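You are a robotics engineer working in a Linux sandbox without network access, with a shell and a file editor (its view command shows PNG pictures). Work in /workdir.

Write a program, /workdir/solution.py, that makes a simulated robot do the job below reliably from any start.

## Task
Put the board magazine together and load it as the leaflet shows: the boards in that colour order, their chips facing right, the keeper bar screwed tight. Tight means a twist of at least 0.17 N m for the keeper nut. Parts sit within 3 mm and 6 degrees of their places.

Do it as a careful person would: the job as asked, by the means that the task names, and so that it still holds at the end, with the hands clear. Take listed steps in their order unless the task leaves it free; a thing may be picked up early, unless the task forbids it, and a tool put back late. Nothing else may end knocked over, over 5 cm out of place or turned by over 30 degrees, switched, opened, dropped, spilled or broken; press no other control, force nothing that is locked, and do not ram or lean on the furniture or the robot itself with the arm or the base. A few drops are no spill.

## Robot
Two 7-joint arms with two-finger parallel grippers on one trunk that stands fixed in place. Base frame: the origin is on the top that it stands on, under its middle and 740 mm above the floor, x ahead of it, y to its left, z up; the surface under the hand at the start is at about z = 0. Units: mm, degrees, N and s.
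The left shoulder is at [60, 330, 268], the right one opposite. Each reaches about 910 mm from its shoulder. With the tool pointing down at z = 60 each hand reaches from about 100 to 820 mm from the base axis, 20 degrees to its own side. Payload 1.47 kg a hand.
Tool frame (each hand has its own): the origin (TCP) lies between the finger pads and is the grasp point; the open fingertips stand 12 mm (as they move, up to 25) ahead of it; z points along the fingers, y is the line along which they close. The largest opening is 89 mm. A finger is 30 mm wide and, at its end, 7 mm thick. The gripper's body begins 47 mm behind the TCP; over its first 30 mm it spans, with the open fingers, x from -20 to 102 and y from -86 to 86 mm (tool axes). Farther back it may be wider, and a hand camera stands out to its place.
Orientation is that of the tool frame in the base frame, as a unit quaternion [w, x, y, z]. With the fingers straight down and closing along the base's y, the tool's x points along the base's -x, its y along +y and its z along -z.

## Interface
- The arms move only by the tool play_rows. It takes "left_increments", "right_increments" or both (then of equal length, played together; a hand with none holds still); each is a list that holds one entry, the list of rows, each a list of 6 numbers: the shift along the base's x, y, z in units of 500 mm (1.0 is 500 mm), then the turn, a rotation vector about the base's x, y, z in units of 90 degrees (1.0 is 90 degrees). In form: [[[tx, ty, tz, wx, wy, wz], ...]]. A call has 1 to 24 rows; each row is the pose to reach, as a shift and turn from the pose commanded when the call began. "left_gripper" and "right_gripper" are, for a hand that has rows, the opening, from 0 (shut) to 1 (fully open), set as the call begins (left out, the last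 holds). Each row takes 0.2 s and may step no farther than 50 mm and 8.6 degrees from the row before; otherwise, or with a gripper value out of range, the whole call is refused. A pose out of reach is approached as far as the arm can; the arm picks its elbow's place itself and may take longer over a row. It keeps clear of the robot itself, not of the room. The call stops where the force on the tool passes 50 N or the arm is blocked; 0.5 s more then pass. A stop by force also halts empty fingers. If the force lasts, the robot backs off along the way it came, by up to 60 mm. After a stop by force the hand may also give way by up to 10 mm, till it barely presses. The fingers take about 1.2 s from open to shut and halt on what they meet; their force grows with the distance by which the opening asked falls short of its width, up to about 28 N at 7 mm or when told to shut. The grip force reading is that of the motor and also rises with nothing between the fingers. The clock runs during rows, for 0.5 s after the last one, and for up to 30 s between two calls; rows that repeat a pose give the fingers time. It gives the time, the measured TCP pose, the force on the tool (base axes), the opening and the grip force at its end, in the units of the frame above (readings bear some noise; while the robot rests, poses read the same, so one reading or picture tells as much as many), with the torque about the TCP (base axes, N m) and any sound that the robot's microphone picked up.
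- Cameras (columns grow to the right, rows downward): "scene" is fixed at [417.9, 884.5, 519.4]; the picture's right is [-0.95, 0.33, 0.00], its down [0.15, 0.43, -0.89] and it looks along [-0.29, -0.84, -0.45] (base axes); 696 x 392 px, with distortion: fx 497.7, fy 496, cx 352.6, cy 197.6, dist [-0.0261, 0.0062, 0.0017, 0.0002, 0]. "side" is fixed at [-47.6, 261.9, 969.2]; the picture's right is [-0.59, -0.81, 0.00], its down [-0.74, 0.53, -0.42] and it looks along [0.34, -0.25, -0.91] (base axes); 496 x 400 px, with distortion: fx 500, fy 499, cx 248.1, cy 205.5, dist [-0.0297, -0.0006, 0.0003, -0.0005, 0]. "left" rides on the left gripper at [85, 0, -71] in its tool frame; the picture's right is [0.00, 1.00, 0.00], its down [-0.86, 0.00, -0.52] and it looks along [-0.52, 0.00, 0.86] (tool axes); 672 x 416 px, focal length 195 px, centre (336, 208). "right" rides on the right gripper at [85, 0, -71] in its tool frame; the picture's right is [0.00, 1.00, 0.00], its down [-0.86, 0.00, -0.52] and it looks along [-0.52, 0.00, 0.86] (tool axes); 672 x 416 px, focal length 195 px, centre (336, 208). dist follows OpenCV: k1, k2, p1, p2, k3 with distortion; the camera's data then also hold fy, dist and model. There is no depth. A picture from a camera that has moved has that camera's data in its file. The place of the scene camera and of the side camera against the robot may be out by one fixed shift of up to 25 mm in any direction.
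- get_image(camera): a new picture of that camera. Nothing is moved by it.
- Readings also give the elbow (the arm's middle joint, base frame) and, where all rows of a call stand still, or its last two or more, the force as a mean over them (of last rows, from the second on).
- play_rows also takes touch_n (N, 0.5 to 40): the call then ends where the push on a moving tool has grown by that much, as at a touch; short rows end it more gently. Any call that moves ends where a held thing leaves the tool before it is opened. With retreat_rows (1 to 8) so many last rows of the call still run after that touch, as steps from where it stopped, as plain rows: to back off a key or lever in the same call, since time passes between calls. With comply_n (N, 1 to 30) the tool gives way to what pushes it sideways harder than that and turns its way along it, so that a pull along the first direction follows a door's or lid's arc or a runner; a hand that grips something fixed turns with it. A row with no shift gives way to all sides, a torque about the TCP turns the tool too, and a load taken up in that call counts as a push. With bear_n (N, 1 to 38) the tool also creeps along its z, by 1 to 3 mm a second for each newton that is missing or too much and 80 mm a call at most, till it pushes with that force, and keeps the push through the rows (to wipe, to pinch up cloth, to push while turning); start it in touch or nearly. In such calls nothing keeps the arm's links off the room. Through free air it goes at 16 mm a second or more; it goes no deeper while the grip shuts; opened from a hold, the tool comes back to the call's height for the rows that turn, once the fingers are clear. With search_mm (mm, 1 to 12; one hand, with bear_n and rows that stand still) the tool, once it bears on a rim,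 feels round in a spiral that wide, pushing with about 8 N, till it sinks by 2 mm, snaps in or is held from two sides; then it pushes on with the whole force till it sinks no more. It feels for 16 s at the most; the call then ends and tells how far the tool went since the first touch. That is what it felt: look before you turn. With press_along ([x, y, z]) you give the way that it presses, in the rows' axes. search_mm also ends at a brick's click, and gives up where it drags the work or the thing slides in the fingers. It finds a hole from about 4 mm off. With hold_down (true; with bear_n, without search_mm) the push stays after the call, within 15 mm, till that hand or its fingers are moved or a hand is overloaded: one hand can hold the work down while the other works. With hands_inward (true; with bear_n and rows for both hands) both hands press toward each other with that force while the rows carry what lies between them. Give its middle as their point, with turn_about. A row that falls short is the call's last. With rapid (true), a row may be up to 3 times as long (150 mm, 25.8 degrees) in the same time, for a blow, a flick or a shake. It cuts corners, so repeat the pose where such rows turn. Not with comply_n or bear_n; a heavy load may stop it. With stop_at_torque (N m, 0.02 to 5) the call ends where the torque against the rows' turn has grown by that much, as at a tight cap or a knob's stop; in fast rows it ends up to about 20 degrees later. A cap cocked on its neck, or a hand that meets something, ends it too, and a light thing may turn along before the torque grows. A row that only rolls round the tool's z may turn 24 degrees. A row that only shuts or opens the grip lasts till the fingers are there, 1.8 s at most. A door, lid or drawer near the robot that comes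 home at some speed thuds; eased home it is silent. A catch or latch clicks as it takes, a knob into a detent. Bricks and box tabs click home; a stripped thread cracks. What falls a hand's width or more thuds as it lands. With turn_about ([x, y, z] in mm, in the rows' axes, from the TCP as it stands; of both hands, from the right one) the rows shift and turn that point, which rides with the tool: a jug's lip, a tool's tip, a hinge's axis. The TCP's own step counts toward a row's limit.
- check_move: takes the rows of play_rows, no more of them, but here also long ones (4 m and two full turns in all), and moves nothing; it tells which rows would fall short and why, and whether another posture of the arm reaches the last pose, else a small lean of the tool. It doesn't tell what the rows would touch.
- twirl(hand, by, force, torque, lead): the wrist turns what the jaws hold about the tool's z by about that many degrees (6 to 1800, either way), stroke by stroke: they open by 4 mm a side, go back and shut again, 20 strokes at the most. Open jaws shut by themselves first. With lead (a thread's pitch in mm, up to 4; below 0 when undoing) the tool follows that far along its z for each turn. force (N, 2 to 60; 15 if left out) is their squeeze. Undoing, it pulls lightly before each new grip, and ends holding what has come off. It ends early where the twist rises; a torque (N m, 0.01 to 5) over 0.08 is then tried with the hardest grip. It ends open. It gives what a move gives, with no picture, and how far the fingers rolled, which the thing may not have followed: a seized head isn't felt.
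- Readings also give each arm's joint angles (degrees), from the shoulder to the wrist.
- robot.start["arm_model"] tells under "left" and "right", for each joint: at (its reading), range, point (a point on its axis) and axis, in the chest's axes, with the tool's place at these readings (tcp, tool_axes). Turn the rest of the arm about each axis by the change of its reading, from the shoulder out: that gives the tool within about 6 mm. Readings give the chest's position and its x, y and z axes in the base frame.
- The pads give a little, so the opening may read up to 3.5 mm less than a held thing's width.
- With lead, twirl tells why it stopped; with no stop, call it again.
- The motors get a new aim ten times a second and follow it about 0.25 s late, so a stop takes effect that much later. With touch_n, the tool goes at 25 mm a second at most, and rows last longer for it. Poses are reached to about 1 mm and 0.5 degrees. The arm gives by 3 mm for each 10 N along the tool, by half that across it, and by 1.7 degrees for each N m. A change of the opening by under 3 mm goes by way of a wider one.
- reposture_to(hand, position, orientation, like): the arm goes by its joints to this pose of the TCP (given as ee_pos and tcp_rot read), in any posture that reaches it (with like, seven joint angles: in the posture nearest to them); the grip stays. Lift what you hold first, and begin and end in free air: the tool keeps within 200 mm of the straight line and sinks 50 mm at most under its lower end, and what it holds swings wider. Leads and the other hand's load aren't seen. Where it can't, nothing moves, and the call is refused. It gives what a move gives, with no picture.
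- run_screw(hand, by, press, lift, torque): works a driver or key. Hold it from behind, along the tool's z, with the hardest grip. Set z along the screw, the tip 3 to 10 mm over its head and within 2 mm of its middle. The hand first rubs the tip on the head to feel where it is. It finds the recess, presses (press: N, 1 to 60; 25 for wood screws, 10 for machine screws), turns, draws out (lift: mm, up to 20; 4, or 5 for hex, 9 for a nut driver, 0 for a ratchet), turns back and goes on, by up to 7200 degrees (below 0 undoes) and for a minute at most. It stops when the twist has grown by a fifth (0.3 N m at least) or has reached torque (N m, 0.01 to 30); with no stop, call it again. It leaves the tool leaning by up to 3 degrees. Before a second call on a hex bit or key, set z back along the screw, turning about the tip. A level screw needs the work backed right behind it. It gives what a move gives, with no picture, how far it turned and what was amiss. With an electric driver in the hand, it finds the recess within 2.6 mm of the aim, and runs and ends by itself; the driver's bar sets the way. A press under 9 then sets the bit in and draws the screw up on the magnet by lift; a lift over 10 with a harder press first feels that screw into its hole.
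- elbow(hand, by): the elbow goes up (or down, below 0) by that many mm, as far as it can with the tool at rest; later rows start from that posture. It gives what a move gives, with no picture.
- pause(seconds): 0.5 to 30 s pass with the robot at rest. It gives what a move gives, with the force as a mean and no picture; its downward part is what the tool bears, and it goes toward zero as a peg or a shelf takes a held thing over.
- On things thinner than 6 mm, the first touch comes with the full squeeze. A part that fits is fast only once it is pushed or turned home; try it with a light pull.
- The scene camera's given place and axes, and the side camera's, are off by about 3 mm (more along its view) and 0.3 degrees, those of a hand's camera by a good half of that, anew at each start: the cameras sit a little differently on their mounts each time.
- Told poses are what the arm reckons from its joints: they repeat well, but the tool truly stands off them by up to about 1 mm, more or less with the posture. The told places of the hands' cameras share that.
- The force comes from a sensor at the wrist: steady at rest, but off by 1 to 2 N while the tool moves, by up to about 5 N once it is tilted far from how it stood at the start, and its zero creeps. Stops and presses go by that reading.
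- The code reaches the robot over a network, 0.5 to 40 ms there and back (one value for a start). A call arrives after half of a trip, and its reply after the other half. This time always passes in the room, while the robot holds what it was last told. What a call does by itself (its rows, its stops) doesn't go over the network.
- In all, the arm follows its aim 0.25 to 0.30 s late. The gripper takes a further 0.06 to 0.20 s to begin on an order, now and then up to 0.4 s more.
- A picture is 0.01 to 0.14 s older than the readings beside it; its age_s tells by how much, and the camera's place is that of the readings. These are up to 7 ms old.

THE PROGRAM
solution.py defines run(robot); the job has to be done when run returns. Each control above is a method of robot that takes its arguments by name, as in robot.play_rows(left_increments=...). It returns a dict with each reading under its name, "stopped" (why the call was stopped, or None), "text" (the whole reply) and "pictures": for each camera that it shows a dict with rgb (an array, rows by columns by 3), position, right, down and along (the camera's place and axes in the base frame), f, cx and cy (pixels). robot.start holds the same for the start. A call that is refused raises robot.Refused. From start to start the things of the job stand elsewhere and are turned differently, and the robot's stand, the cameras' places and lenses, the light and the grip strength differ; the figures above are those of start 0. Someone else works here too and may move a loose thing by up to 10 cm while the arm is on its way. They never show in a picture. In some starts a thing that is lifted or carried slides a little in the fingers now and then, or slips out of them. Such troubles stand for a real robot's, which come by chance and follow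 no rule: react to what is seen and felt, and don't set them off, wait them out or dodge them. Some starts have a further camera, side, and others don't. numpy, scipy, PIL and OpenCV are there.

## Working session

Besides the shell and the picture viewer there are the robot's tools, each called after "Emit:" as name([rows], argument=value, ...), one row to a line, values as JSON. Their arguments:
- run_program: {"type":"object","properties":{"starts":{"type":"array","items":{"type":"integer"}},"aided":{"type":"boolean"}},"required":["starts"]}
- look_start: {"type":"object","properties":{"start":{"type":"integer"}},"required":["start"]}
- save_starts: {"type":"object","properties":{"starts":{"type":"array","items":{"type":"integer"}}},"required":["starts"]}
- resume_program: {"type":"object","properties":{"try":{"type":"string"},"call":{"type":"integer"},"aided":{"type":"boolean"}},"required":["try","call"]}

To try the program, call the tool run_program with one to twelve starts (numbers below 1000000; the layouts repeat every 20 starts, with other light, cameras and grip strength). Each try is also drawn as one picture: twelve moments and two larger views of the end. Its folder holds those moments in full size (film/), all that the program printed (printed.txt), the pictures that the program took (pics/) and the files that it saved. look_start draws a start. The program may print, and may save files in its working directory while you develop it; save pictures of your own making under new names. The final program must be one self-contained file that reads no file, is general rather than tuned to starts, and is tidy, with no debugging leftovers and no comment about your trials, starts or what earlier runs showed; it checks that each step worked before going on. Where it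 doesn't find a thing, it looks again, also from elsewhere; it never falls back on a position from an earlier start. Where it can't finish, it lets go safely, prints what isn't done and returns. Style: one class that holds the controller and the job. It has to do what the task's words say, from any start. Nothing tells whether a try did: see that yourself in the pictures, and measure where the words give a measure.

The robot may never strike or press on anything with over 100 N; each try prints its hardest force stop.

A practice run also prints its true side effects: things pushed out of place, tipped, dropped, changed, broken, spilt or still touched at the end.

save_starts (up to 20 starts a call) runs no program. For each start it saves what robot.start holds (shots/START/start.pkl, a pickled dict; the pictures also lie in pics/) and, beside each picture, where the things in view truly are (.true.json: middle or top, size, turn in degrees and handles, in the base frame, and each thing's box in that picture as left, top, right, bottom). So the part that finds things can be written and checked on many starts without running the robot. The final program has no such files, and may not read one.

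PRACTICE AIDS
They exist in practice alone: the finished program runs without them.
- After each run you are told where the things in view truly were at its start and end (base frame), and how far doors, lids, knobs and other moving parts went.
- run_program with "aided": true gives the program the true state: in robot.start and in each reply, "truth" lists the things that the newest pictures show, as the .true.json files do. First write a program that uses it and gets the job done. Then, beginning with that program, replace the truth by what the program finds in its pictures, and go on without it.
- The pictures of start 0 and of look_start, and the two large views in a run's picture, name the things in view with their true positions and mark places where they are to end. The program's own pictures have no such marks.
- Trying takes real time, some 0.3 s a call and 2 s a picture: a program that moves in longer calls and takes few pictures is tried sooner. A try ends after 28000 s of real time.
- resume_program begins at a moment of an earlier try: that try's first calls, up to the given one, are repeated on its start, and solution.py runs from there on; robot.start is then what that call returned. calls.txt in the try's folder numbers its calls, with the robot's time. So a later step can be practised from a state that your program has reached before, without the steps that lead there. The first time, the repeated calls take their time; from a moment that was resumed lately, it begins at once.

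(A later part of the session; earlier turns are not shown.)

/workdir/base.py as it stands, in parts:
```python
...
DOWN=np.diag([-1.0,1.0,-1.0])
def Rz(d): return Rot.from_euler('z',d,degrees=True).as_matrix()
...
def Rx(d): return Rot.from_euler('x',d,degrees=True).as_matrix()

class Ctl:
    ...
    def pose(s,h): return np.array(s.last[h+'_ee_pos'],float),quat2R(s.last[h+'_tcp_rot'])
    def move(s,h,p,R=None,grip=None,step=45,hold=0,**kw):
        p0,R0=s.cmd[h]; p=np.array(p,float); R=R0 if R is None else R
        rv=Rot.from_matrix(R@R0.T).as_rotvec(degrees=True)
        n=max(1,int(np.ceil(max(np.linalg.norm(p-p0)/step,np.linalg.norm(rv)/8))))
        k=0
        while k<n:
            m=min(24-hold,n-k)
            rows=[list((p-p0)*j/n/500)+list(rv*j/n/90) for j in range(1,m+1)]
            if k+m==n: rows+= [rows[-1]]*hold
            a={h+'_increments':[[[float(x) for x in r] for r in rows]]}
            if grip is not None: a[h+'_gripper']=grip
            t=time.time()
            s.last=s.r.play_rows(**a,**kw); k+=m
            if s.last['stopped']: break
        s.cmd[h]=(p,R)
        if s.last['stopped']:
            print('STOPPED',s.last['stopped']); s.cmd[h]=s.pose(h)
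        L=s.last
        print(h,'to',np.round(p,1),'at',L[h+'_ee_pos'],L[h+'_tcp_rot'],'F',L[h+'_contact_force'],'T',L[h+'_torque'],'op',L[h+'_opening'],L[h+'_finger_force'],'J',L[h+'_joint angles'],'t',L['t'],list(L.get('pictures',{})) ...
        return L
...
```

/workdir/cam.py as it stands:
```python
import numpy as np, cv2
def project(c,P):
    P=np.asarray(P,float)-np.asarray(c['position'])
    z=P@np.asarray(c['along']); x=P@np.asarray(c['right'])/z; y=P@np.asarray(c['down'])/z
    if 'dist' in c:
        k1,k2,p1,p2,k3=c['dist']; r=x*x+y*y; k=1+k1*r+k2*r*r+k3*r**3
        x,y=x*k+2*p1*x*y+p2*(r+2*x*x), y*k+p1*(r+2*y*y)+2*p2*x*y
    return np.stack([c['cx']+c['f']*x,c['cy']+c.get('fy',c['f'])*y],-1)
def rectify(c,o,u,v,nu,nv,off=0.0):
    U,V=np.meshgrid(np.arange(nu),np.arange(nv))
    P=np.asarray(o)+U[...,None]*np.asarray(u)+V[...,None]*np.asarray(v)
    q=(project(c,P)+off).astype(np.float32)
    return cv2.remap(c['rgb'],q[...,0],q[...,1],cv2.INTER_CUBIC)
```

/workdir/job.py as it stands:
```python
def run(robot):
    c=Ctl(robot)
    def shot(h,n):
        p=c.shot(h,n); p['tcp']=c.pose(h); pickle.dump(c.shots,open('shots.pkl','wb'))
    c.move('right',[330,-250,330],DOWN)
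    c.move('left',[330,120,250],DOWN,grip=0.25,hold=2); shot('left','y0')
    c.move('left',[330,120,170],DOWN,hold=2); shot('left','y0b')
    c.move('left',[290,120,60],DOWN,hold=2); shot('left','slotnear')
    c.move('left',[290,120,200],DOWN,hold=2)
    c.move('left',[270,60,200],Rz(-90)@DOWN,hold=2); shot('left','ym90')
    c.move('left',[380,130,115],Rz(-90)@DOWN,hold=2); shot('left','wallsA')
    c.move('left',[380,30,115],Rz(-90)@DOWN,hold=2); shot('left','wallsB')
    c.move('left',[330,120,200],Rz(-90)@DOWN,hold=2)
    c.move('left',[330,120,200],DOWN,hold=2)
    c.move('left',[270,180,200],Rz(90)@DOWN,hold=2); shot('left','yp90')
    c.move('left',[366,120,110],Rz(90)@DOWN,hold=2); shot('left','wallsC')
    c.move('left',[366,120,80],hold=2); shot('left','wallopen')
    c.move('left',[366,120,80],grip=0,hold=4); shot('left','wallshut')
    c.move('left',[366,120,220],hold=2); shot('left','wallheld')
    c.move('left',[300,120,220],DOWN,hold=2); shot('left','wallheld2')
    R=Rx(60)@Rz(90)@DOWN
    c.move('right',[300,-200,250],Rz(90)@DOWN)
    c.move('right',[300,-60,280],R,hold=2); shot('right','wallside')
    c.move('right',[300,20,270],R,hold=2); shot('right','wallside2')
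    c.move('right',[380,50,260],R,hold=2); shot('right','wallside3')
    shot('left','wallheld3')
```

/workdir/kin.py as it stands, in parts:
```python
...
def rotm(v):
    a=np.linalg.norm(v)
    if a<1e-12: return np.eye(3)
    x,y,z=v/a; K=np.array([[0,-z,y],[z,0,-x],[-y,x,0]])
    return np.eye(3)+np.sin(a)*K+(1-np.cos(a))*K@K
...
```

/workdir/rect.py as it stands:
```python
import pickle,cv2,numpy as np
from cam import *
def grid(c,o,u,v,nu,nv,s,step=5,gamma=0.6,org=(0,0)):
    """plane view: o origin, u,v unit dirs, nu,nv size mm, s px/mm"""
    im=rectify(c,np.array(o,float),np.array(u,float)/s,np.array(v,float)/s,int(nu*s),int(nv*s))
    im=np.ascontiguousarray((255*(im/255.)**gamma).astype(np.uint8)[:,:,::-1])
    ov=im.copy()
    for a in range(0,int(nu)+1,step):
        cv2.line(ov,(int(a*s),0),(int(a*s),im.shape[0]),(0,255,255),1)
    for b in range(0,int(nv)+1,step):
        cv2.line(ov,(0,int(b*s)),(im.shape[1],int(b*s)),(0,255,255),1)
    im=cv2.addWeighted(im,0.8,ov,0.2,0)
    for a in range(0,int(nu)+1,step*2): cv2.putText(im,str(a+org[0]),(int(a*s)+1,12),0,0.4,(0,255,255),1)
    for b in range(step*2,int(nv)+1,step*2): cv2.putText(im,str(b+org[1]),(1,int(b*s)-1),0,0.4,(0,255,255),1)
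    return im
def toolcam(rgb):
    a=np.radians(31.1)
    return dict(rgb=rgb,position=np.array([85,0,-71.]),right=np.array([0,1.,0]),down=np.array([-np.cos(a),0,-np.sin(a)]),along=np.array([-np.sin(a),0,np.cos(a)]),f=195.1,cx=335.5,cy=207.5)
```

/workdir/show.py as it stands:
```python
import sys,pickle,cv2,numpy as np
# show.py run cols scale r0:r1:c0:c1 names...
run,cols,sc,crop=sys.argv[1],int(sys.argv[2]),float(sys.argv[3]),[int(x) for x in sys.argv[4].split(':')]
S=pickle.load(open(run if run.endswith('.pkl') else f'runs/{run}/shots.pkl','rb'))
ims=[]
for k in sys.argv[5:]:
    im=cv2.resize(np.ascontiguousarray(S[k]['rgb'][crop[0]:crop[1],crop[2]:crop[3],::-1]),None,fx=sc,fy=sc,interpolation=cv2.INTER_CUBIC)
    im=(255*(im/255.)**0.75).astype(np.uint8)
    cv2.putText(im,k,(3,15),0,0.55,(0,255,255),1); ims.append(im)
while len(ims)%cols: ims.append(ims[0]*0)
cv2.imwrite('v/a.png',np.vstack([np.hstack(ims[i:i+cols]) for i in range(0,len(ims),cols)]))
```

```bash
cd /workdir; cat > edgefit.py <<'E'
import numpy as np,cv2,pickle
from scipy.optimize import least_squares
from kin import rotm
def camRt(c,d):
    """camera rotation (rows right,down,along) and position, corrected by d=(shift,turn) in camera axes"""
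    R=np.array([c['right'],c['down'],c['along']],float)
    u,_,v=np.linalg.svd(R);R=u@v
    return rotm(np.radians(d[3:]))@R, np.asarray(c['position'])+d[:3]@R
def proj(c,R,t,P):
    Q=(P-t)@R.T
    return np.stack([c['cx']-.5+c['f']*Q[...,0]/Q[...,2],c['cy']-.5+c['f']*Q[...,1]/Q[...,2]],-1),Q[...,2]
def find(img,uv,tan,rng,w=None):
    n=np.stack([-tan[:,1],tan[:,0]],1)
    s=np.arange(-rng-1,rng+1.01,0.25); k=np.arange(-2,2.1,1)
    G=(uv[:,None,None]+s[None,:,None,None]*n[:,None,None]+k[None,None,:,None]*tan[:,None,None]).astype(np.float32)
    pr=cv2.remap(img,G[...,0].reshape(len(uv),-1),G[...,1].reshape(len(uv),-1),cv2.INTER_CUBIC).reshape(len(uv),len(s),len(k),-1).mean(2)
    g=pr[:,6:]-pr[:,:-6]; sc=s[3:-3]
    m=np.linalg.norm(g,axis=2)
    i=np.clip(m.argmax(1),1,len(sc)-2);r=np.arange(len(uv))
    a,b,c=m[r,i-1],m[r,i],m[r,i+1]
    off=sc[i]+0.25*np.clip(0.5*(a-c)/np.minimum(a-2*b+c,-1e-6),-1,1)
    return uv+off[:,None]*n,n,b,(i>1)&(i<len(sc)-2)
E
cat > meas.py <<'E'
from edgefit import *
np.set_printoptions(precision=2,suppress=True,linewidth=200)
S=pickle.load(open('runs/003_start0/shots.pkl','rb'))
S2=pickle.load(open('runs/002_start0/shots.pkl','rb'))
V=[S[k] for k in('y0','y0b','slotnear','ym90','yp90','wallsA','wallsC')]+[S2[k] for k in 'abcd']
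g0=dict(bz=28,sx=38.5,sw=3.1,sy=109.5,l0=-47,l1=-53,ly=30,lz=28.2,fz=20,rx0=-3,rx1=173,ry0=175,ry1=305,ey0=162,ey1=287,ex0=-28,ex1=-47,wx0=117,wx1=175,wy=118,kx0=-69,kx1=181,ky=360,bx0=77,bx1=99,by=135,bxx=56,byy=138)
def edges(g):
    E=[]
    def rect(n,x0,x1,y0,y1,z,which='0123'):
        c=[(x0,y0,z),(x0,y1,z),(x1,y1,z),(x1,y0,z)]
        for i in range(4):
            if str(i) in which: E.append((n+str(i),c[i],c[(i+1)%4]))
    rect('base',-g['bxx'],g['bxx'],-g['byy'],g['byy'],g['bz'])
    for s in(1,-1):
        rect('slot',s*g['sx']-g['sw'],s*g['sx']+g['sw'],-g['sy'],g['sy'],g['bz'],'02')
        rect('rack',g['rx0'],g['rx1'],s*g['ry0'],s*g['ry1'],g['fz'])
        rect('eh',g['ex0'],g['ex1'],s*g['ey0'],s*g['ey1'],g['fz'])
    rect('label',g['l0'],g['l1'],-g['ly'],g['ly'],g['lz'])
    rect('wh',g['wx0'],g['wx1'],-g['wy'],g['wy'],g['fz'])
    rect('kit',g['kx0'],g['kx1'],-g['ky'],g['ky'],8)
    rect('bar',g['bx0'],g['bx1'],-g['by'],g['by'],24)
    return E
fixed=['kx0','kx1','ky','bxx','byy']
keys=[k for k in g0 if k not in fixed]
O=np.array([234,120,0.])
x=np.r_[np.zeros(6),np.zeros(6*len(V)),[g0[k] for k in keys]]
def unpack(x):
    g=dict(g0);g.update(zip(keys,x[6+6*len(V):]))
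    E=edges(g);A=np.array([e[1] for e in E])+O;B=np.array([e[2] for e in E])+O
    return g,E,A,B,[camRt(c,x[:6]+x[6+6*i:12+6*i]) for i,c in enumerate(V)]
for it,rng in enumerate([5,4,3,2,2,1.5,1.5]):
    g,E,A,B,C=unpack(x);M=[]
    for c,(R,t) in zip(V,C):
        ei=np.concatenate([[i]*max(3,int(np.linalg.norm(A[i]-B[i])/4)) for i in range(len(E))])
        fr=np.concatenate([np.linspace(.15,.85,3) if (ei==i).sum()==3 else np.linspace(.04,.96,(ei==i).sum()) for i in range(len(E))])
        P=A[ei]+(B-A)[ei]*fr[:,None]
        uv,z=proj(c,R,t,P);uv2,_=proj(c,R,t,P+(B-A)[ei]*1e-3)
        ok=(z>10)&(uv[:,0]>6)&(uv[:,0]<665)&(uv[:,1]>6)&(uv[:,1]<225)
        ei,fr,uv,tan=ei[ok],fr[ok],uv[ok],(uv2-uv)[ok];tan/=np.linalg.norm(tan,axis=1)[:,None]
        q,n,m,ok=find(c['rgb'].astype(np.float32),uv,tan,rng);ok&=m>15
        M.append((ei[ok],fr[ok],q[ok],n[ok]))
    def res(x):
        g,E,A,B,C=unpack(x);r=[]
        for c,(R,t),(ei,fr,q,n) in zip(V,C,M):
            r.append(((proj(c,R,t,A[ei]+(B-A)[ei]*fr[:,None])[0]-q)*n).sum(1))
        return np.concatenate(r+[(x[6:6+6*len(V)].reshape(-1,6)*[.3,.3,.3,3,3,3]).ravel(),(x[6+6*len(V):]-[g0[k] for k in keys])*0.02])
    sol=least_squares(res,x,loss='cauchy',f_scale=0.25*rng,max_nfev=10);x=sol.x
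    print(np.median(np.abs(sol.fun)),x[:6])
print(x[6:6+6*len(V)].reshape(-1,6))
print({k:round(float(v),2) for k,v in unpack(x)[0].items()})
g,E,A,B,C=unpack(x)
out={}
for k,c,(R,t) in zip(['y0','y0b','slotnear','ym90','yp90','wallsA','wallsC','a','b','c','d'],V,C):
    out[k]=dict(c,position=t,right=R[0],down=R[1],along=R[2],cx=335.5,cy=207.5)
pickle.dump((out,x[:6]),open('cal0.pkl','wb'))
E
python3 meas.py
```

```text
0.286013396639784 [-0.5   1.19 -0.77 -0.03 -0.   -0.03]
0.26979499657594314 [-0.9   1.21 -0.82 -0.07 -0.03 -0.04]
0.25303419625367735 [-0.7   1.05 -0.89  0.04 -0.01 -0.03]
0.19556185402865436 [-0.72  1.09 -0.92  0.03  0.01 -0.02]
0.19715411870280516 [-0.74  1.11 -0.93  0.    0.   -0.02]
0.1705737613294423 [-0.72  1.05 -0.98  0.04  0.01 -0.02]
0.17315644988649045 [-0.74  1.04 -0.97  0.03  0.02 -0.02]
[[-0.21 -0.27 -0.28  0.2   0.01 -0.  ]
 [-2.2   0.69  0.26 -0.12 -0.28 -0.14]
 [-0.3  -0.39  0.18  0.3  -0.01  0.05]
 [ 1.52 -0.48  0.34  0.24  0.05  0.  ]
 [11.5  -0.77 -3.33 -0.15  1.88  1.03]
 [ 1.17  0.31  0.22  0.16 -0.03 -0.24]
 [ 0.81  0.42 -0.39 -0.05 -0.   -0.04]
 [-0.36 -1.71 -0.85  0.52 -0.01 -0.02]
 [-0.15  0.42  0.92 -0.03 -0.02  0.05]
 [-0.17  0.25  0.09  0.01  0.03  0.06]
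 [-0.29  0.41 -0.03 -0.06  0.03  0.02]]
{'bz': 28.59, 'sx': 38.0, 'sw': 2.46, 'sy': 110.0, 'l0': -48.07, 'l1': -54.15, 'ly': 30.08, 'lz': 28.56, 'fz': 19.86, 'rx0': -2.03, 'rx1': 174.65, 'ry0': 175.32, 'ry1': 304.13, 'ey0': 162.1, 'ey1': 285.91, 'ex0': -26.14, 'ex1': -46.06, 'wx0': 118.01, 'wx1': 174.16, 'wy': 118.36, 'kx0': -69.0, 'kx1': 181.0, 'ky': 360.0, 'bx0': 76.88, 'bx1': 99.15, 'by': 135.31, 'bxx': 56.0, 'byy': 138.0}
```

```bash
cd /workdir; cat > job.py <<'E'
def run(robot):
    c=Ctl(robot)
    def shot(h,n):
        p=c.shot(h,n); p['tcp']=c.pose(h); pickle.dump(c.shots,open('shots.pkl','wb'))
    def chk(h,poses):
        p0,R0=c.cmd[h]
        rows=[[float(x) for x in np.r_[(np.array(p)-p0)/500,Rot.from_matrix(R@R0.T).as_rotvec(degrees=True)/90]] for p,R in poses]
        r=robot.check_move(**{h+'_increments':[rows]})
        print('CHK',h,poses[-1][0],{k:v for k,v in r.items() if k not in('text','pictures')},r['text'])
    c.move('right',[330,-250,330],DOWN)
    c.move('left',[300,300,250],Rz(90)@DOWN,grip=0.25,hold=2)
    R=Rz(90)@DOWN
    for y in (245,295,345,395):
        chk('left',[([198,y,170],R),([198,y,60],R)])
    for t in (10,20,30):
        chk('left',[([198,370,170],Rx(-t)@R),([198,370,60],Rx(-t)@R)])
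    c.move('left',[300,500,300],Rz(90)@DOWN,grip=0.25,hold=2)
    c.move('right',[300,-100,250],Rz(-90)@DOWN,grip=0.25,hold=2)
    R=Rz(-90)@DOWN
    for y in (320,370):
        chk('right',[([198,y,170],R),([198,y,60],R)])
    chk('right',[([198,370,170],Rx(20)@R),([198,370,60],Rx(20)@R)])
    c.move('right',[198,-105,160],R,hold=2); shot('right','ep0')
    c.move('right',[198,-105,62],R,hold=2,touch_n=8); shot('right','ep1')
    c.move('right',[198,-105,62],R,grip=0,hold=4); shot('right','ep2')
    c.move('right',[198,-105,200],R,hold=2); shot('right','ep3')
    c.move('right',[300,-20,250],R,hold=2)
    c.move('right',[300,40,250],Rz(0)@DOWN,hold=2)
    c.move('left',[350,250,300],Rz(-20)@DOWN,grip=1)
    RL=Rx(-50)@Rz(-90)@DOWN
    r=robot.reposture_to(hand='left',position=[300,170,300],orientation=[float(x) for x in np.roll(Rot.from_matrix(RL).as_quat(),1)],like=[45,-40,0,140,50,60,130])
    print(r['text']); c.last=r; c.cmd['left']=c.pose('left')
    c.move('left',[300,170,290],RL,hold=2); shot('left','epside')
    c.move('left',[300,130,250],RL,hold=2); shot('left','epside2')
    c.move('left',[300,250,320],RL,hold=2)
    c.move('right',[198,-105,200],R,hold=2)
    c.move('right',[198,-105,62],R,hold=2,touch_n=8)
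    c.move('right',[198,-105,62],R,grip=.25,hold=4)
    c.move('right',[198,-105,200],R,hold=2)
    c.move('right',[280,-84,130],DOWN,hold=2); shot('right','b0')
    c.move('right',[280,-84,110],DOWN,hold=2,touch_n=8); shot('right','b1')
    c.move('right',[280,-84,110],DOWN,hold=4,grip=0); shot('right','b2')
    c.move('right',[280,-84,250],DOWN,hold=2); shot('right','b3')
    c.move('right',[300,40,250],DOWN,hold=2)
    c.move('left',[300,130,250],RL,hold=2); shot('left','bside')
    c.move('left',[300,170,290],RL,hold=2)
    c.move('right',[300,40,250],Rz(-90)@DOWN,hold=2); shot('left','bside2')
    c.move('right',[300,40,250],Rz(-180)@DOWN,hold=2); 
    c.move('left',[300,130,250],RL,hold=2); shot('left','bside3')
E
cat base.py job.py > solution.py
```

```text
(no output)
```

Emit:
run_program(starts=[0])

```text
start 0: the program ran to its end; ended at 75 s after 52 calls; force stops 0; side effects: magazine board1 is still touched; picture: runs/004_start0/film.png
truly, at the start (base frame, mm): grooved wall middle [394.0, 120.0, 44.0], turned -90.0 degrees; grooved wall middle [366.0, 120.0, 44.0], turned 90.0 degrees; green finished board middle [360.0, 396.0, 52.0], turned 0.0 degrees; green finished board middle [280.0, -84.0, 52.0], turned 0.0 degrees; blue finished board middle [360.0, -164.0, 52.0], turned 0.0 degrees; red finished board middle [280.0, 316.0, 52.0], turned 0.0 degrees; green finished board middle [280.0, -164.0, 52.0], turned 0.0 degrees; blue finished board middle [280.0, 396.0, 52.0], turned 0.0 degrees; blue finished board middle [360.0, 316.0, 52.0], turned 0.0 degrees; red finished board middle [360.0, -84.0, 52.0], turned 0.0 degrees; end plate middle [198.0, 345.0, 30.0], turned -90.0 degrees; end plate middle [198.0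, -105.0, 30.0], turned -90.0 degrees; keeper bar middle [322.0, 120.0, 20.0], turned -90.0 degrees; keeper nut middle [55.0, 450.0, 7.0], turned 145.0 degrees; keeper nut middle [100.0, -4.0, 7.0], turned 68.0 degrees; board magazine leaflet middle [528.0, 108.0, 133.0], turned -90.0 degrees
truly, at the end (base frame, mm): grooved wall middle [394.0, 120.0, 44.0], turned -90.0 degrees; grooved wall middle [366.0, 120.0, 44.0], turned 90.0 degrees; green finished board middle [360.0, 396.0, 52.0], turned 0.0 degrees; green finished board middle [300.0, 41.0, 192.0], turned 180.0 degrees; blue finished board middle [360.0, -164.0, 52.0], turned 0.0 degrees; red finished board middle [280.0, 316.0, 52.0], turned 0.0 degrees; green finished board middle [280.0, -164.0, 52.0], turned 0.0 degrees; blue finished board middle [280.0, 396.0, 52.0], turned 0.0 degrees; blue finished board middle [360.0, 316.0, 52.0], turned 0.0 degrees; red finished board middle [360.0, -84.0, 52.0], turned 0.0 degrees; end plate middle [198.0, 345.0, 30.0], turned -90.0 degrees; end plate middle [198.0, -105.0, 30.0], turned -90.0 degrees; keeper bar middle [322.0, 120.0, 20.0], turned -90.0 degrees; keeper nut middle [55.0, 450.0, 7.0], turned 145.0 degrees; keeper nut middle [100.0, -4.0, 7.0], turned 68.0 degrees; magazine base middle [234.0, 120.0, 72.0], turned -90.0 degrees
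.9, -43.2, 15.7, 156.5, 11.6, 66.0, -42.4] t 42.4 []
right to [ 198. -105.   62.] at [197.5, -105.2, 62.1] [0.0, 0.707, 0.708, 0.001] F [0.7, 0.1, -0.5] T [0.0, -0.01, -0.03] op 4.0 26.1 J [41.3, -22.6, 21.2, 169.5, 14.8, 32.4, -41.7] t 48.8 []
right to [ 198. -105.   62.] at [197.5, -105.2, 62.1] [0.0, 0.707, 0.708, 0.001] F [-0.1, -0.4, -0.2] T [0.07, 0.0, 0.0] op 22.0 0.1 J [41.3, -22.6, 21.2, 169.5, 14.8, 32.4, -41.7] t 50.8 []
right to [ 198. -105.  200.] at [197.7, -105.2, 200.4] [0.001, 0.707, 0.708, 0.001] F [0.4, -0.3, -0.3] T [0.05, 0.07, -0.01] op 22.0 0.1 J [41.5, -43.3, 15.3, 156.5, 11.3, 66.0, -42.0] t 52.6 []
right to [280. -84. 130.] at [280.2, -84.2, 130.6] [0.0, 0.002, 1.0, 0.0] F [0.1, -0.4, 0.1] T [0.05, 0.01, -0.01] op 22.0 0.0 J [54.2, -18.8, -6.2, 153.3, -2.8, 45.5, -129.5] t 55.9 []
right to [280. -84. 110.] at [280.1, -84.4, 109.9] [0.0, 0.002, 1.0, 0.0] F [0.0, -0.1, 0.1] T [0.01, -0.01, 0.0] op 22.0 0.0 J [54.2, -15.9, -6.3, 154.8, -2.6, 41.1, -129.7] t 57.7 []
right to [280. -84. 110.] at [280.2, -84.0, 109.9] [0.0, 0.001, 1.0, 0.003] F [-0.1, 1.5, 0.0] T [0.2, -0.03, 0.07] op 7.2 28.0 J [54.3, -16.0, -6.4, 154.9, -2.5, 40.9, -129.9] t 59.9 []
right to [280. -84. 250.] at [279.5, -84.3, 250.1] [0.0, 0.002, 1.0, 0.0] F [0.3, -0.7, -0.5] T [0.11, 0.04, -0.01] op 7.2 28.4 J [54.0, -28.5, -4.9, 139.9, -2.5, 68.5, -129.2] t 61.7 []
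right to [300.  40. 250.] at [300.1, 40.0, 249.6] [0.0, 0.002, 1.0, 0.0] F [0.3, -0.1, -0.5] T [0.02, 0.04, -0.01] op 7.2 28.1 J [57.0, -6.2, 0.0, 120.2, 0.0, 66.0, -122.8] t 63.3 []
left to [300. 130. 250.] at [299.5, 130.6, 249.4] [0.297, 0.641, 0.642, -0.3] F [-0.1, 0.1, 0.2] T [0.01, -0.02, 0.03] op 88.8 0.1 J [45.2, -54.6, -31.8, 165.6, 28.1, 47.8, 94.8] t 65.1 []
left to [300. 170. 290.] at [299.4, 169.9, 290.1] [0.297, 0.64, 0.642, -0.299] F [-0.1, 0.0, 0.4] T [0.04, -0.02, 0.03] op 88.8 0.1 J [38.2, -58.9, -32.3, 160.0, 23.3, 60.5, 97.3] t 66.5 []
right to [300.  40. 250.] at [299.9, 39.8, 250.0] [-0.001, 0.707, 0.707, -0.001] F [0.0, -0.1, -0.3] T [0.02, 0.01, -0.01] op 6.8 27.9 J [51.1, -6.2, 5.6, 120.1, 0.8, 66.2, -33.6] t 69.9 []
right to [300.  40. 250.] at [300.0, 39.7, 249.7] [-0.002, 1.0, 0.0, 0.0] F [0.2, -0.2, -0.8] T [0.04, 0.02, -0.01] op 6.8 27.6 J [45.3, -6.5, 11.2, 120.3, 1.5, 65.9, 55.8] t 73.3 []
left to [300. 130. 250.] at [299.7, 129.8, 249.9] [0.297, 0.64, 0.642, -0.3] F [-0.1, 0.3, 0.3] T [0.01, -0.01, 0.01] op 88.8 0.0 J [45.3, -54.4, -31.7, 165.5, 28.2, 47.7, 94.9] t 74.6 []
```

```bash
cd /workdir; grep -A1 CHK runs/004_start0/printed.txt | grep -v '^--' | cut -c1-700 | head -24;  python3 show.py 004_start0 3 1.6 0:300:136:536 ep0 ep3 epside2 b3 bside bside3
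```

```text
CHK left [198, 245, 60] {'stopped': None, 'every row is in reach': ''} every row is in reach
CHK left [198, 295, 60] {'stopped': None, 'left hand would fall short': 'row 2 (row 2: joint 2, 4 at its end (1 is at the shoulder); short by 36.0 mm and 0.0 degrees; another posture of the arm reaches the last pose)'} left hand would fall short: row 2 (row 2: joint 2, 4 at its end (1 is at the shoulder); short by 36.0 mm and 0.0 degrees; another posture of the arm reaches the last pose)
CHK left [198, 345, 60] {'stopped': None, 'left hand would fall short': 'row 2 (row 2: joint 2, 4 at its end (1 is at the shoulder); short by 38.0 mm and 0.0 degrees; another posture of the arm reaches the last pose)'} left hand would fall short: row 2 (row 2: joint 2, 4 at its end (1 is at the shoulder); short by 38.0 mm and 0.0 degrees; another posture of the arm reaches the last pose)
CHK left [198, 395, 60] {'stopped': None, 'left hand would fall short': 'row 2 (row 2: joint 2, 4 at its end (1 is at the shoulder); short by 21.0 mm and 0.0 degrees; another posture of the arm reaches the last pose)'} left hand would fall short: row 2 (row 2: joint 2, 4 at its end (1 is at the shoulder); short by 21.0 mm and 0.0 degrees; another posture of the arm reaches the last pose)
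CHK left [198, 370, 60] {'stopped': None, 'left hand would fall short': 'row 2 (row 2: joint 2, 4 at its end (1 is at the shoulder); short by 5.0 mm and 0.0 degrees; another posture of the arm reaches the last pose)'} left hand would fall short: row 2 (row 2: joint 2, 4 at its end (1 is at the shoulder); short by 5.0 mm and 0.0 degrees; another posture of the arm reaches the last pose)
CHK left [198, 370, 60] {'stopped': None, 'every row is in reach': ''} every row is in reach
CHK left [198, 370, 60] {'stopped': None, 'every row is in reach': ''} every row is in reach
left to [300. 500. 300.] at [299.6, 500.0, 300.2] [-0.001, -0.707, 0.708, -0.001] F [0.3, 0.0, 0.1] T [0.0, 0.04, 0.0] op 22.0 0.0 J [30.9, -57.2, -41.7, 134.5, -34.0, 93.9, -87.5] t 6.5 []
CHK right [198, 320, 60] {'stopped': None, 'every row is in reach': ''} every row is in reach
CHK right [198, 370, 60] {'stopped': None, 'right hand would fall short': 'row 1 (row 1: the arm is stretched; short by 7.0 mm and 0.0 degrees; another posture of the arm reaches the last pose)'} right hand would fall short: row 1 (row 1: the arm is stretched; short by 7.0 mm and 0.0 degrees; another posture of the arm reaches the last pose)
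CHK right [198, 370, 60] {'stopped': None, 'every row is in reach': ''} every row is in reach
right to [ 198. -105.  160.] at [198.1, -105.6, 160.3] [0.002, 0.708, 0.706, 0.0] F [-0.1, -0.2, -0.4] T [0.03, 0.0, -0.01] op 22.0 0.1 J [45.7, -39.3, 12.9, 161.5, 9.3, 57.5, -39.1] t 11.7 []
```

View /workdir/v/a.png

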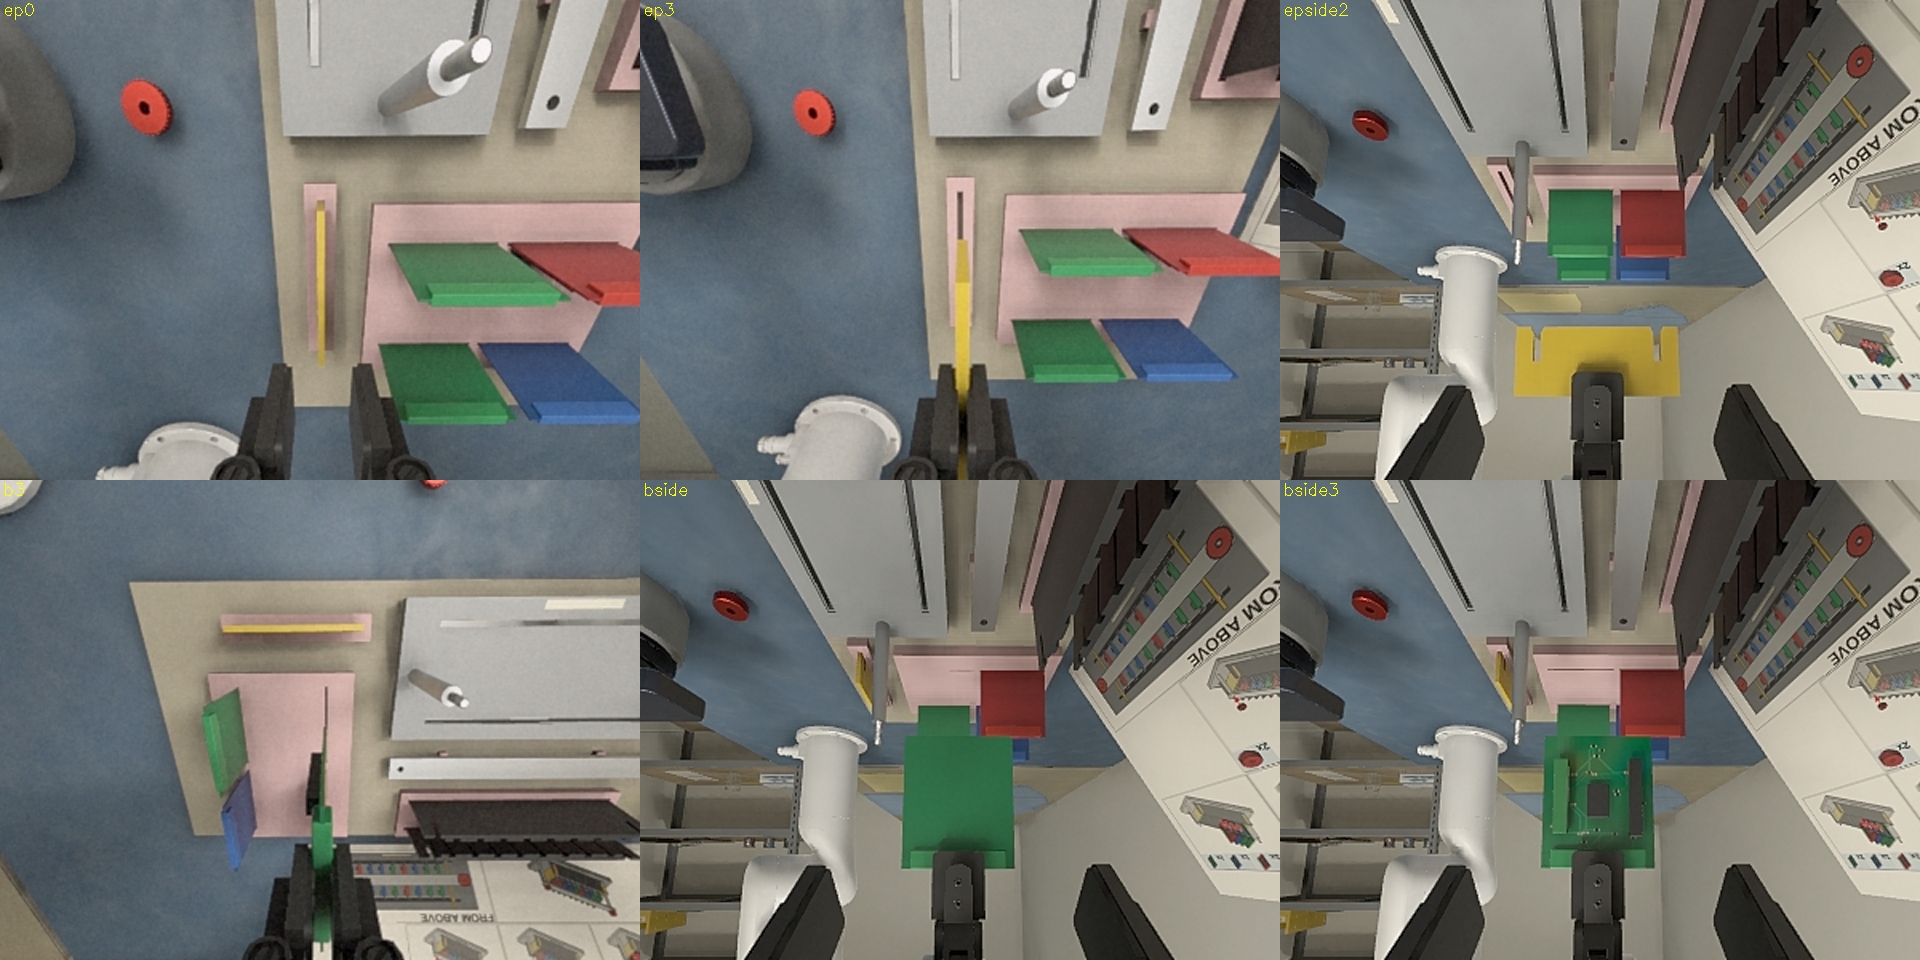

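```bash
cd /workdir; python3 - <<'E'
from rect import *
from edgefit import camRt
S=pickle.load(open('runs/004_start0/shots.pkl','rb'))
S3=pickle.load(open('runs/003_start0/shots.pkl','rb'))
C,d=pickle.load(open('cal0.pkl','rb'))
def cal(c):
    R,t=camRt(c,d); return dict(c,position=t,right=R[0],down=R[1],along=R[2],cx=335.5,cy=207.5)
a=grid(cal(S['epside2']),[300+60,42,260],[-1,0,0],[0,0,-1],120,70,6.5,step=5,org=(-60,-10),gamma=0.8)
b=grid(cal(S['bside3']),[300+50,42,250],[-1,0,0],[0,0,-1],100,110,4.14,step=5,org=(-50,0),gamma=0.6)
e=grid(C['c'],[234,120+145,145],[0,-1,0],[0,0,-1],45,65,7,step=5,org=(-145,-145),gamma=0.8)
e2=grid(C['d'],[234,120-100,145],[0,-1,0],[0,0,-1],45,65,7,step=5,org=(100,-145),gamma=0.8)
top=np.hstack([x[:455] for x in (a,b,e,e2)])
w=grid(cal(S3['wallheld2']),[300.6-115,119.4+10,203],[1,0,0],[0,-1,0],114,20,16,step=2,org=(-115,-10),gamma=0.5)
w2=grid(C['wallsC'],[400,120-115,80],[0,1,0],[-1,0,0],114,45,16,step=2,org=(-115,-166),gamma=0.5)
w3=grid(C['b'],[364,120+115,90],[0,-1,0],[0,0,-1],230,45,7.94,step=5,org=(-115,-90),gamma=0.5)
cv2.imwrite('v/a.png',np.vstack([top[:,:1824],w[:,:1824],w2[:,:1824],w3[:,:1824]]))
E
```

```text
Traceback (most recent call last):
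  File "<stdin>", line 16, in <module>
ValueError: all the input array dimensions except for the concatenation axis must match exactly, but along dimension 1, the array at index 0 has size 1823 and the array at index 1 has size 1824
```

View /workdir/v/a.png

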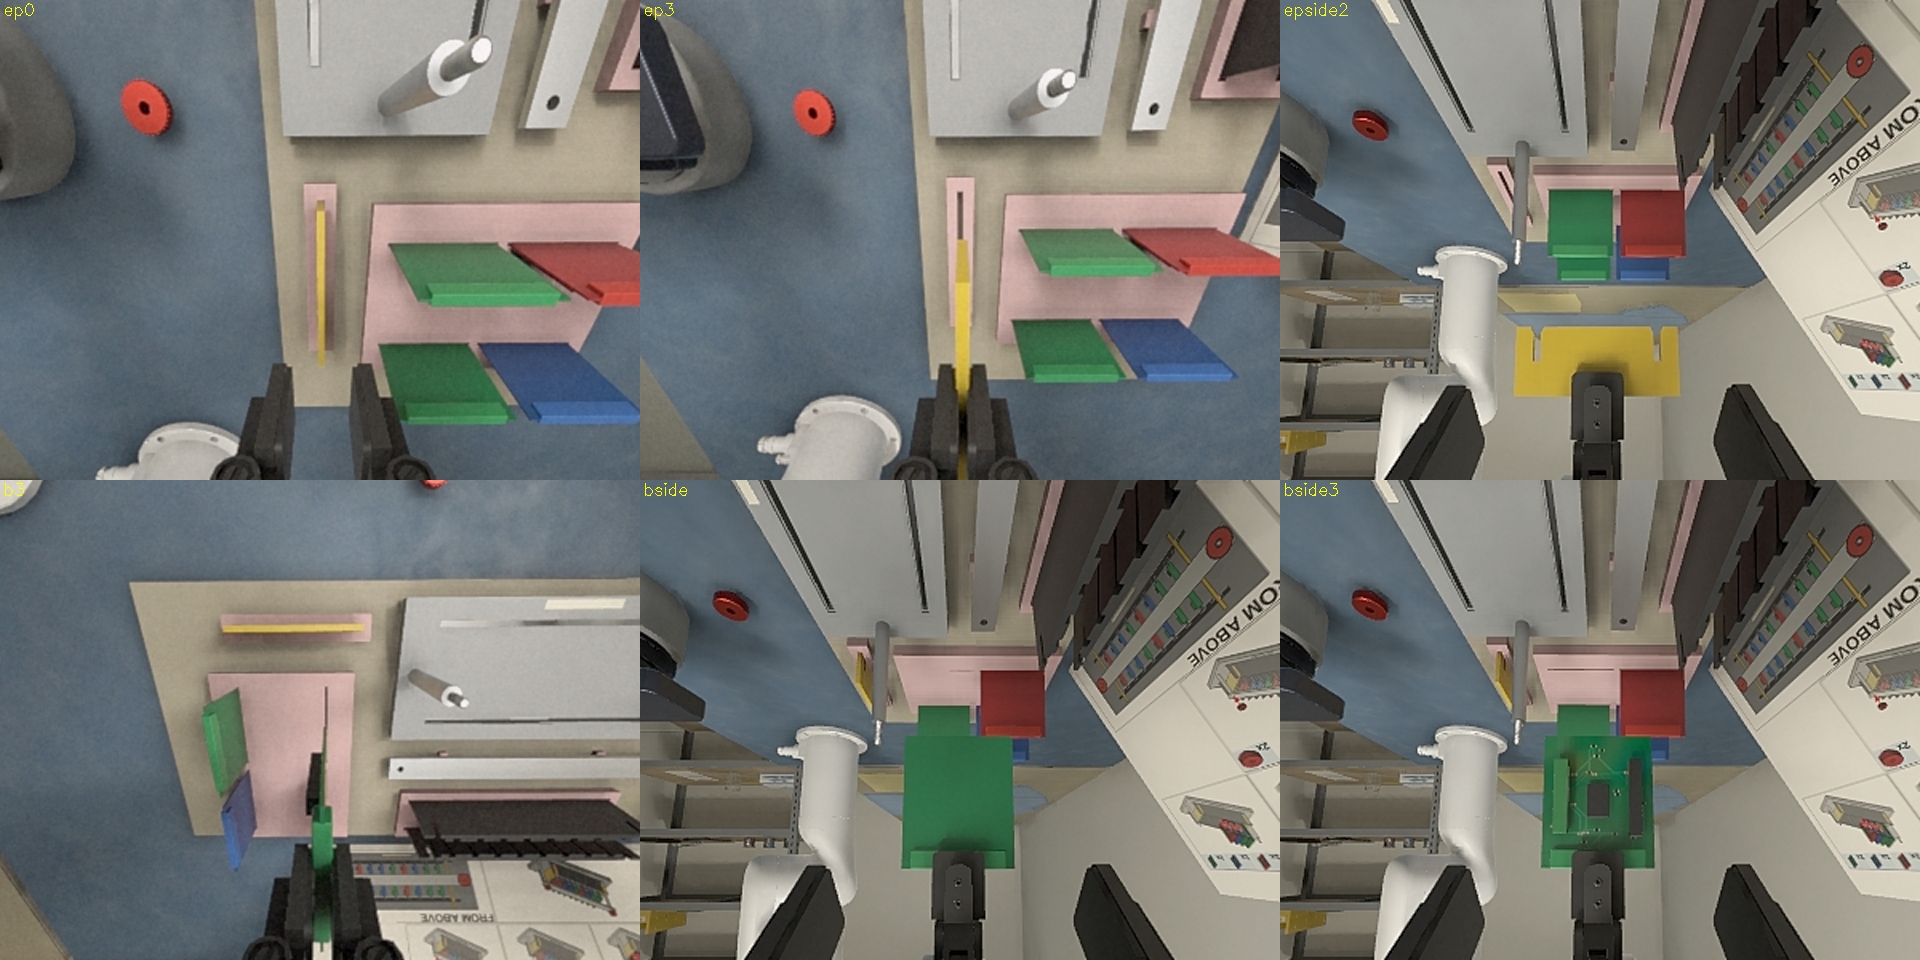

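```bash
cd /workdir; python3 - <<'E'
from rect import *
from edgefit import camRt
S=pickle.load(open('runs/004_start0/shots.pkl','rb'))
S3=pickle.load(open('runs/003_start0/shots.pkl','rb'))
C,d=pickle.load(open('cal0.pkl','rb'))
def cal(c):
    R,t=camRt(c,d); return dict(c,position=t,right=R[0],down=R[1],along=R[2],cx=335.5,cy=207.5)
a=grid(cal(S['epside2']),[300+60,42,260],[-1,0,0],[0,0,-1],120,70,6.5,step=5,org=(-60,-10),gamma=0.8)
b=grid(cal(S['bside3']),[300+50,42,250],[-1,0,0],[0,0,-1],100,110,4.14,step=5,org=(-50,0),gamma=0.6)
e=grid(C['c'],[234,120+145,145],[0,-1,0],[0,0,-1],45,65,7,step=5,org=(-145,-145),gamma=0.8)
e2=grid(C['d'],[234,120-100,145],[0,-1,0],[0,0,-1],45,65,7,step=5,org=(100,-145),gamma=0.8)
top=np.hstack([x[:455] for x in (a,b,e,e2)])
w=grid(cal(S3['wallheld2']),[300.6-115,119.4+10,203],[1,0,0],[0,-1,0],114,20,16,step=2,org=(-115,-10),gamma=0.5)
w2=grid(C['wallsC'],[400,120-115,80],[0,1,0],[-1,0,0],114,20,16,step=2,org=(-115,-166),gamma=0.5)
w3=grid(C['b'],[364,120+115,90],[0,-1,0],[0,0,-1],230,45,7.94,step=5,org=(-115,-90),gamma=0.5)
cv2.imwrite('v/a.png',np.vstack([x[:,:1820] for x in (top,w,w2,w3)]))
E
```

```text
(no output)
```

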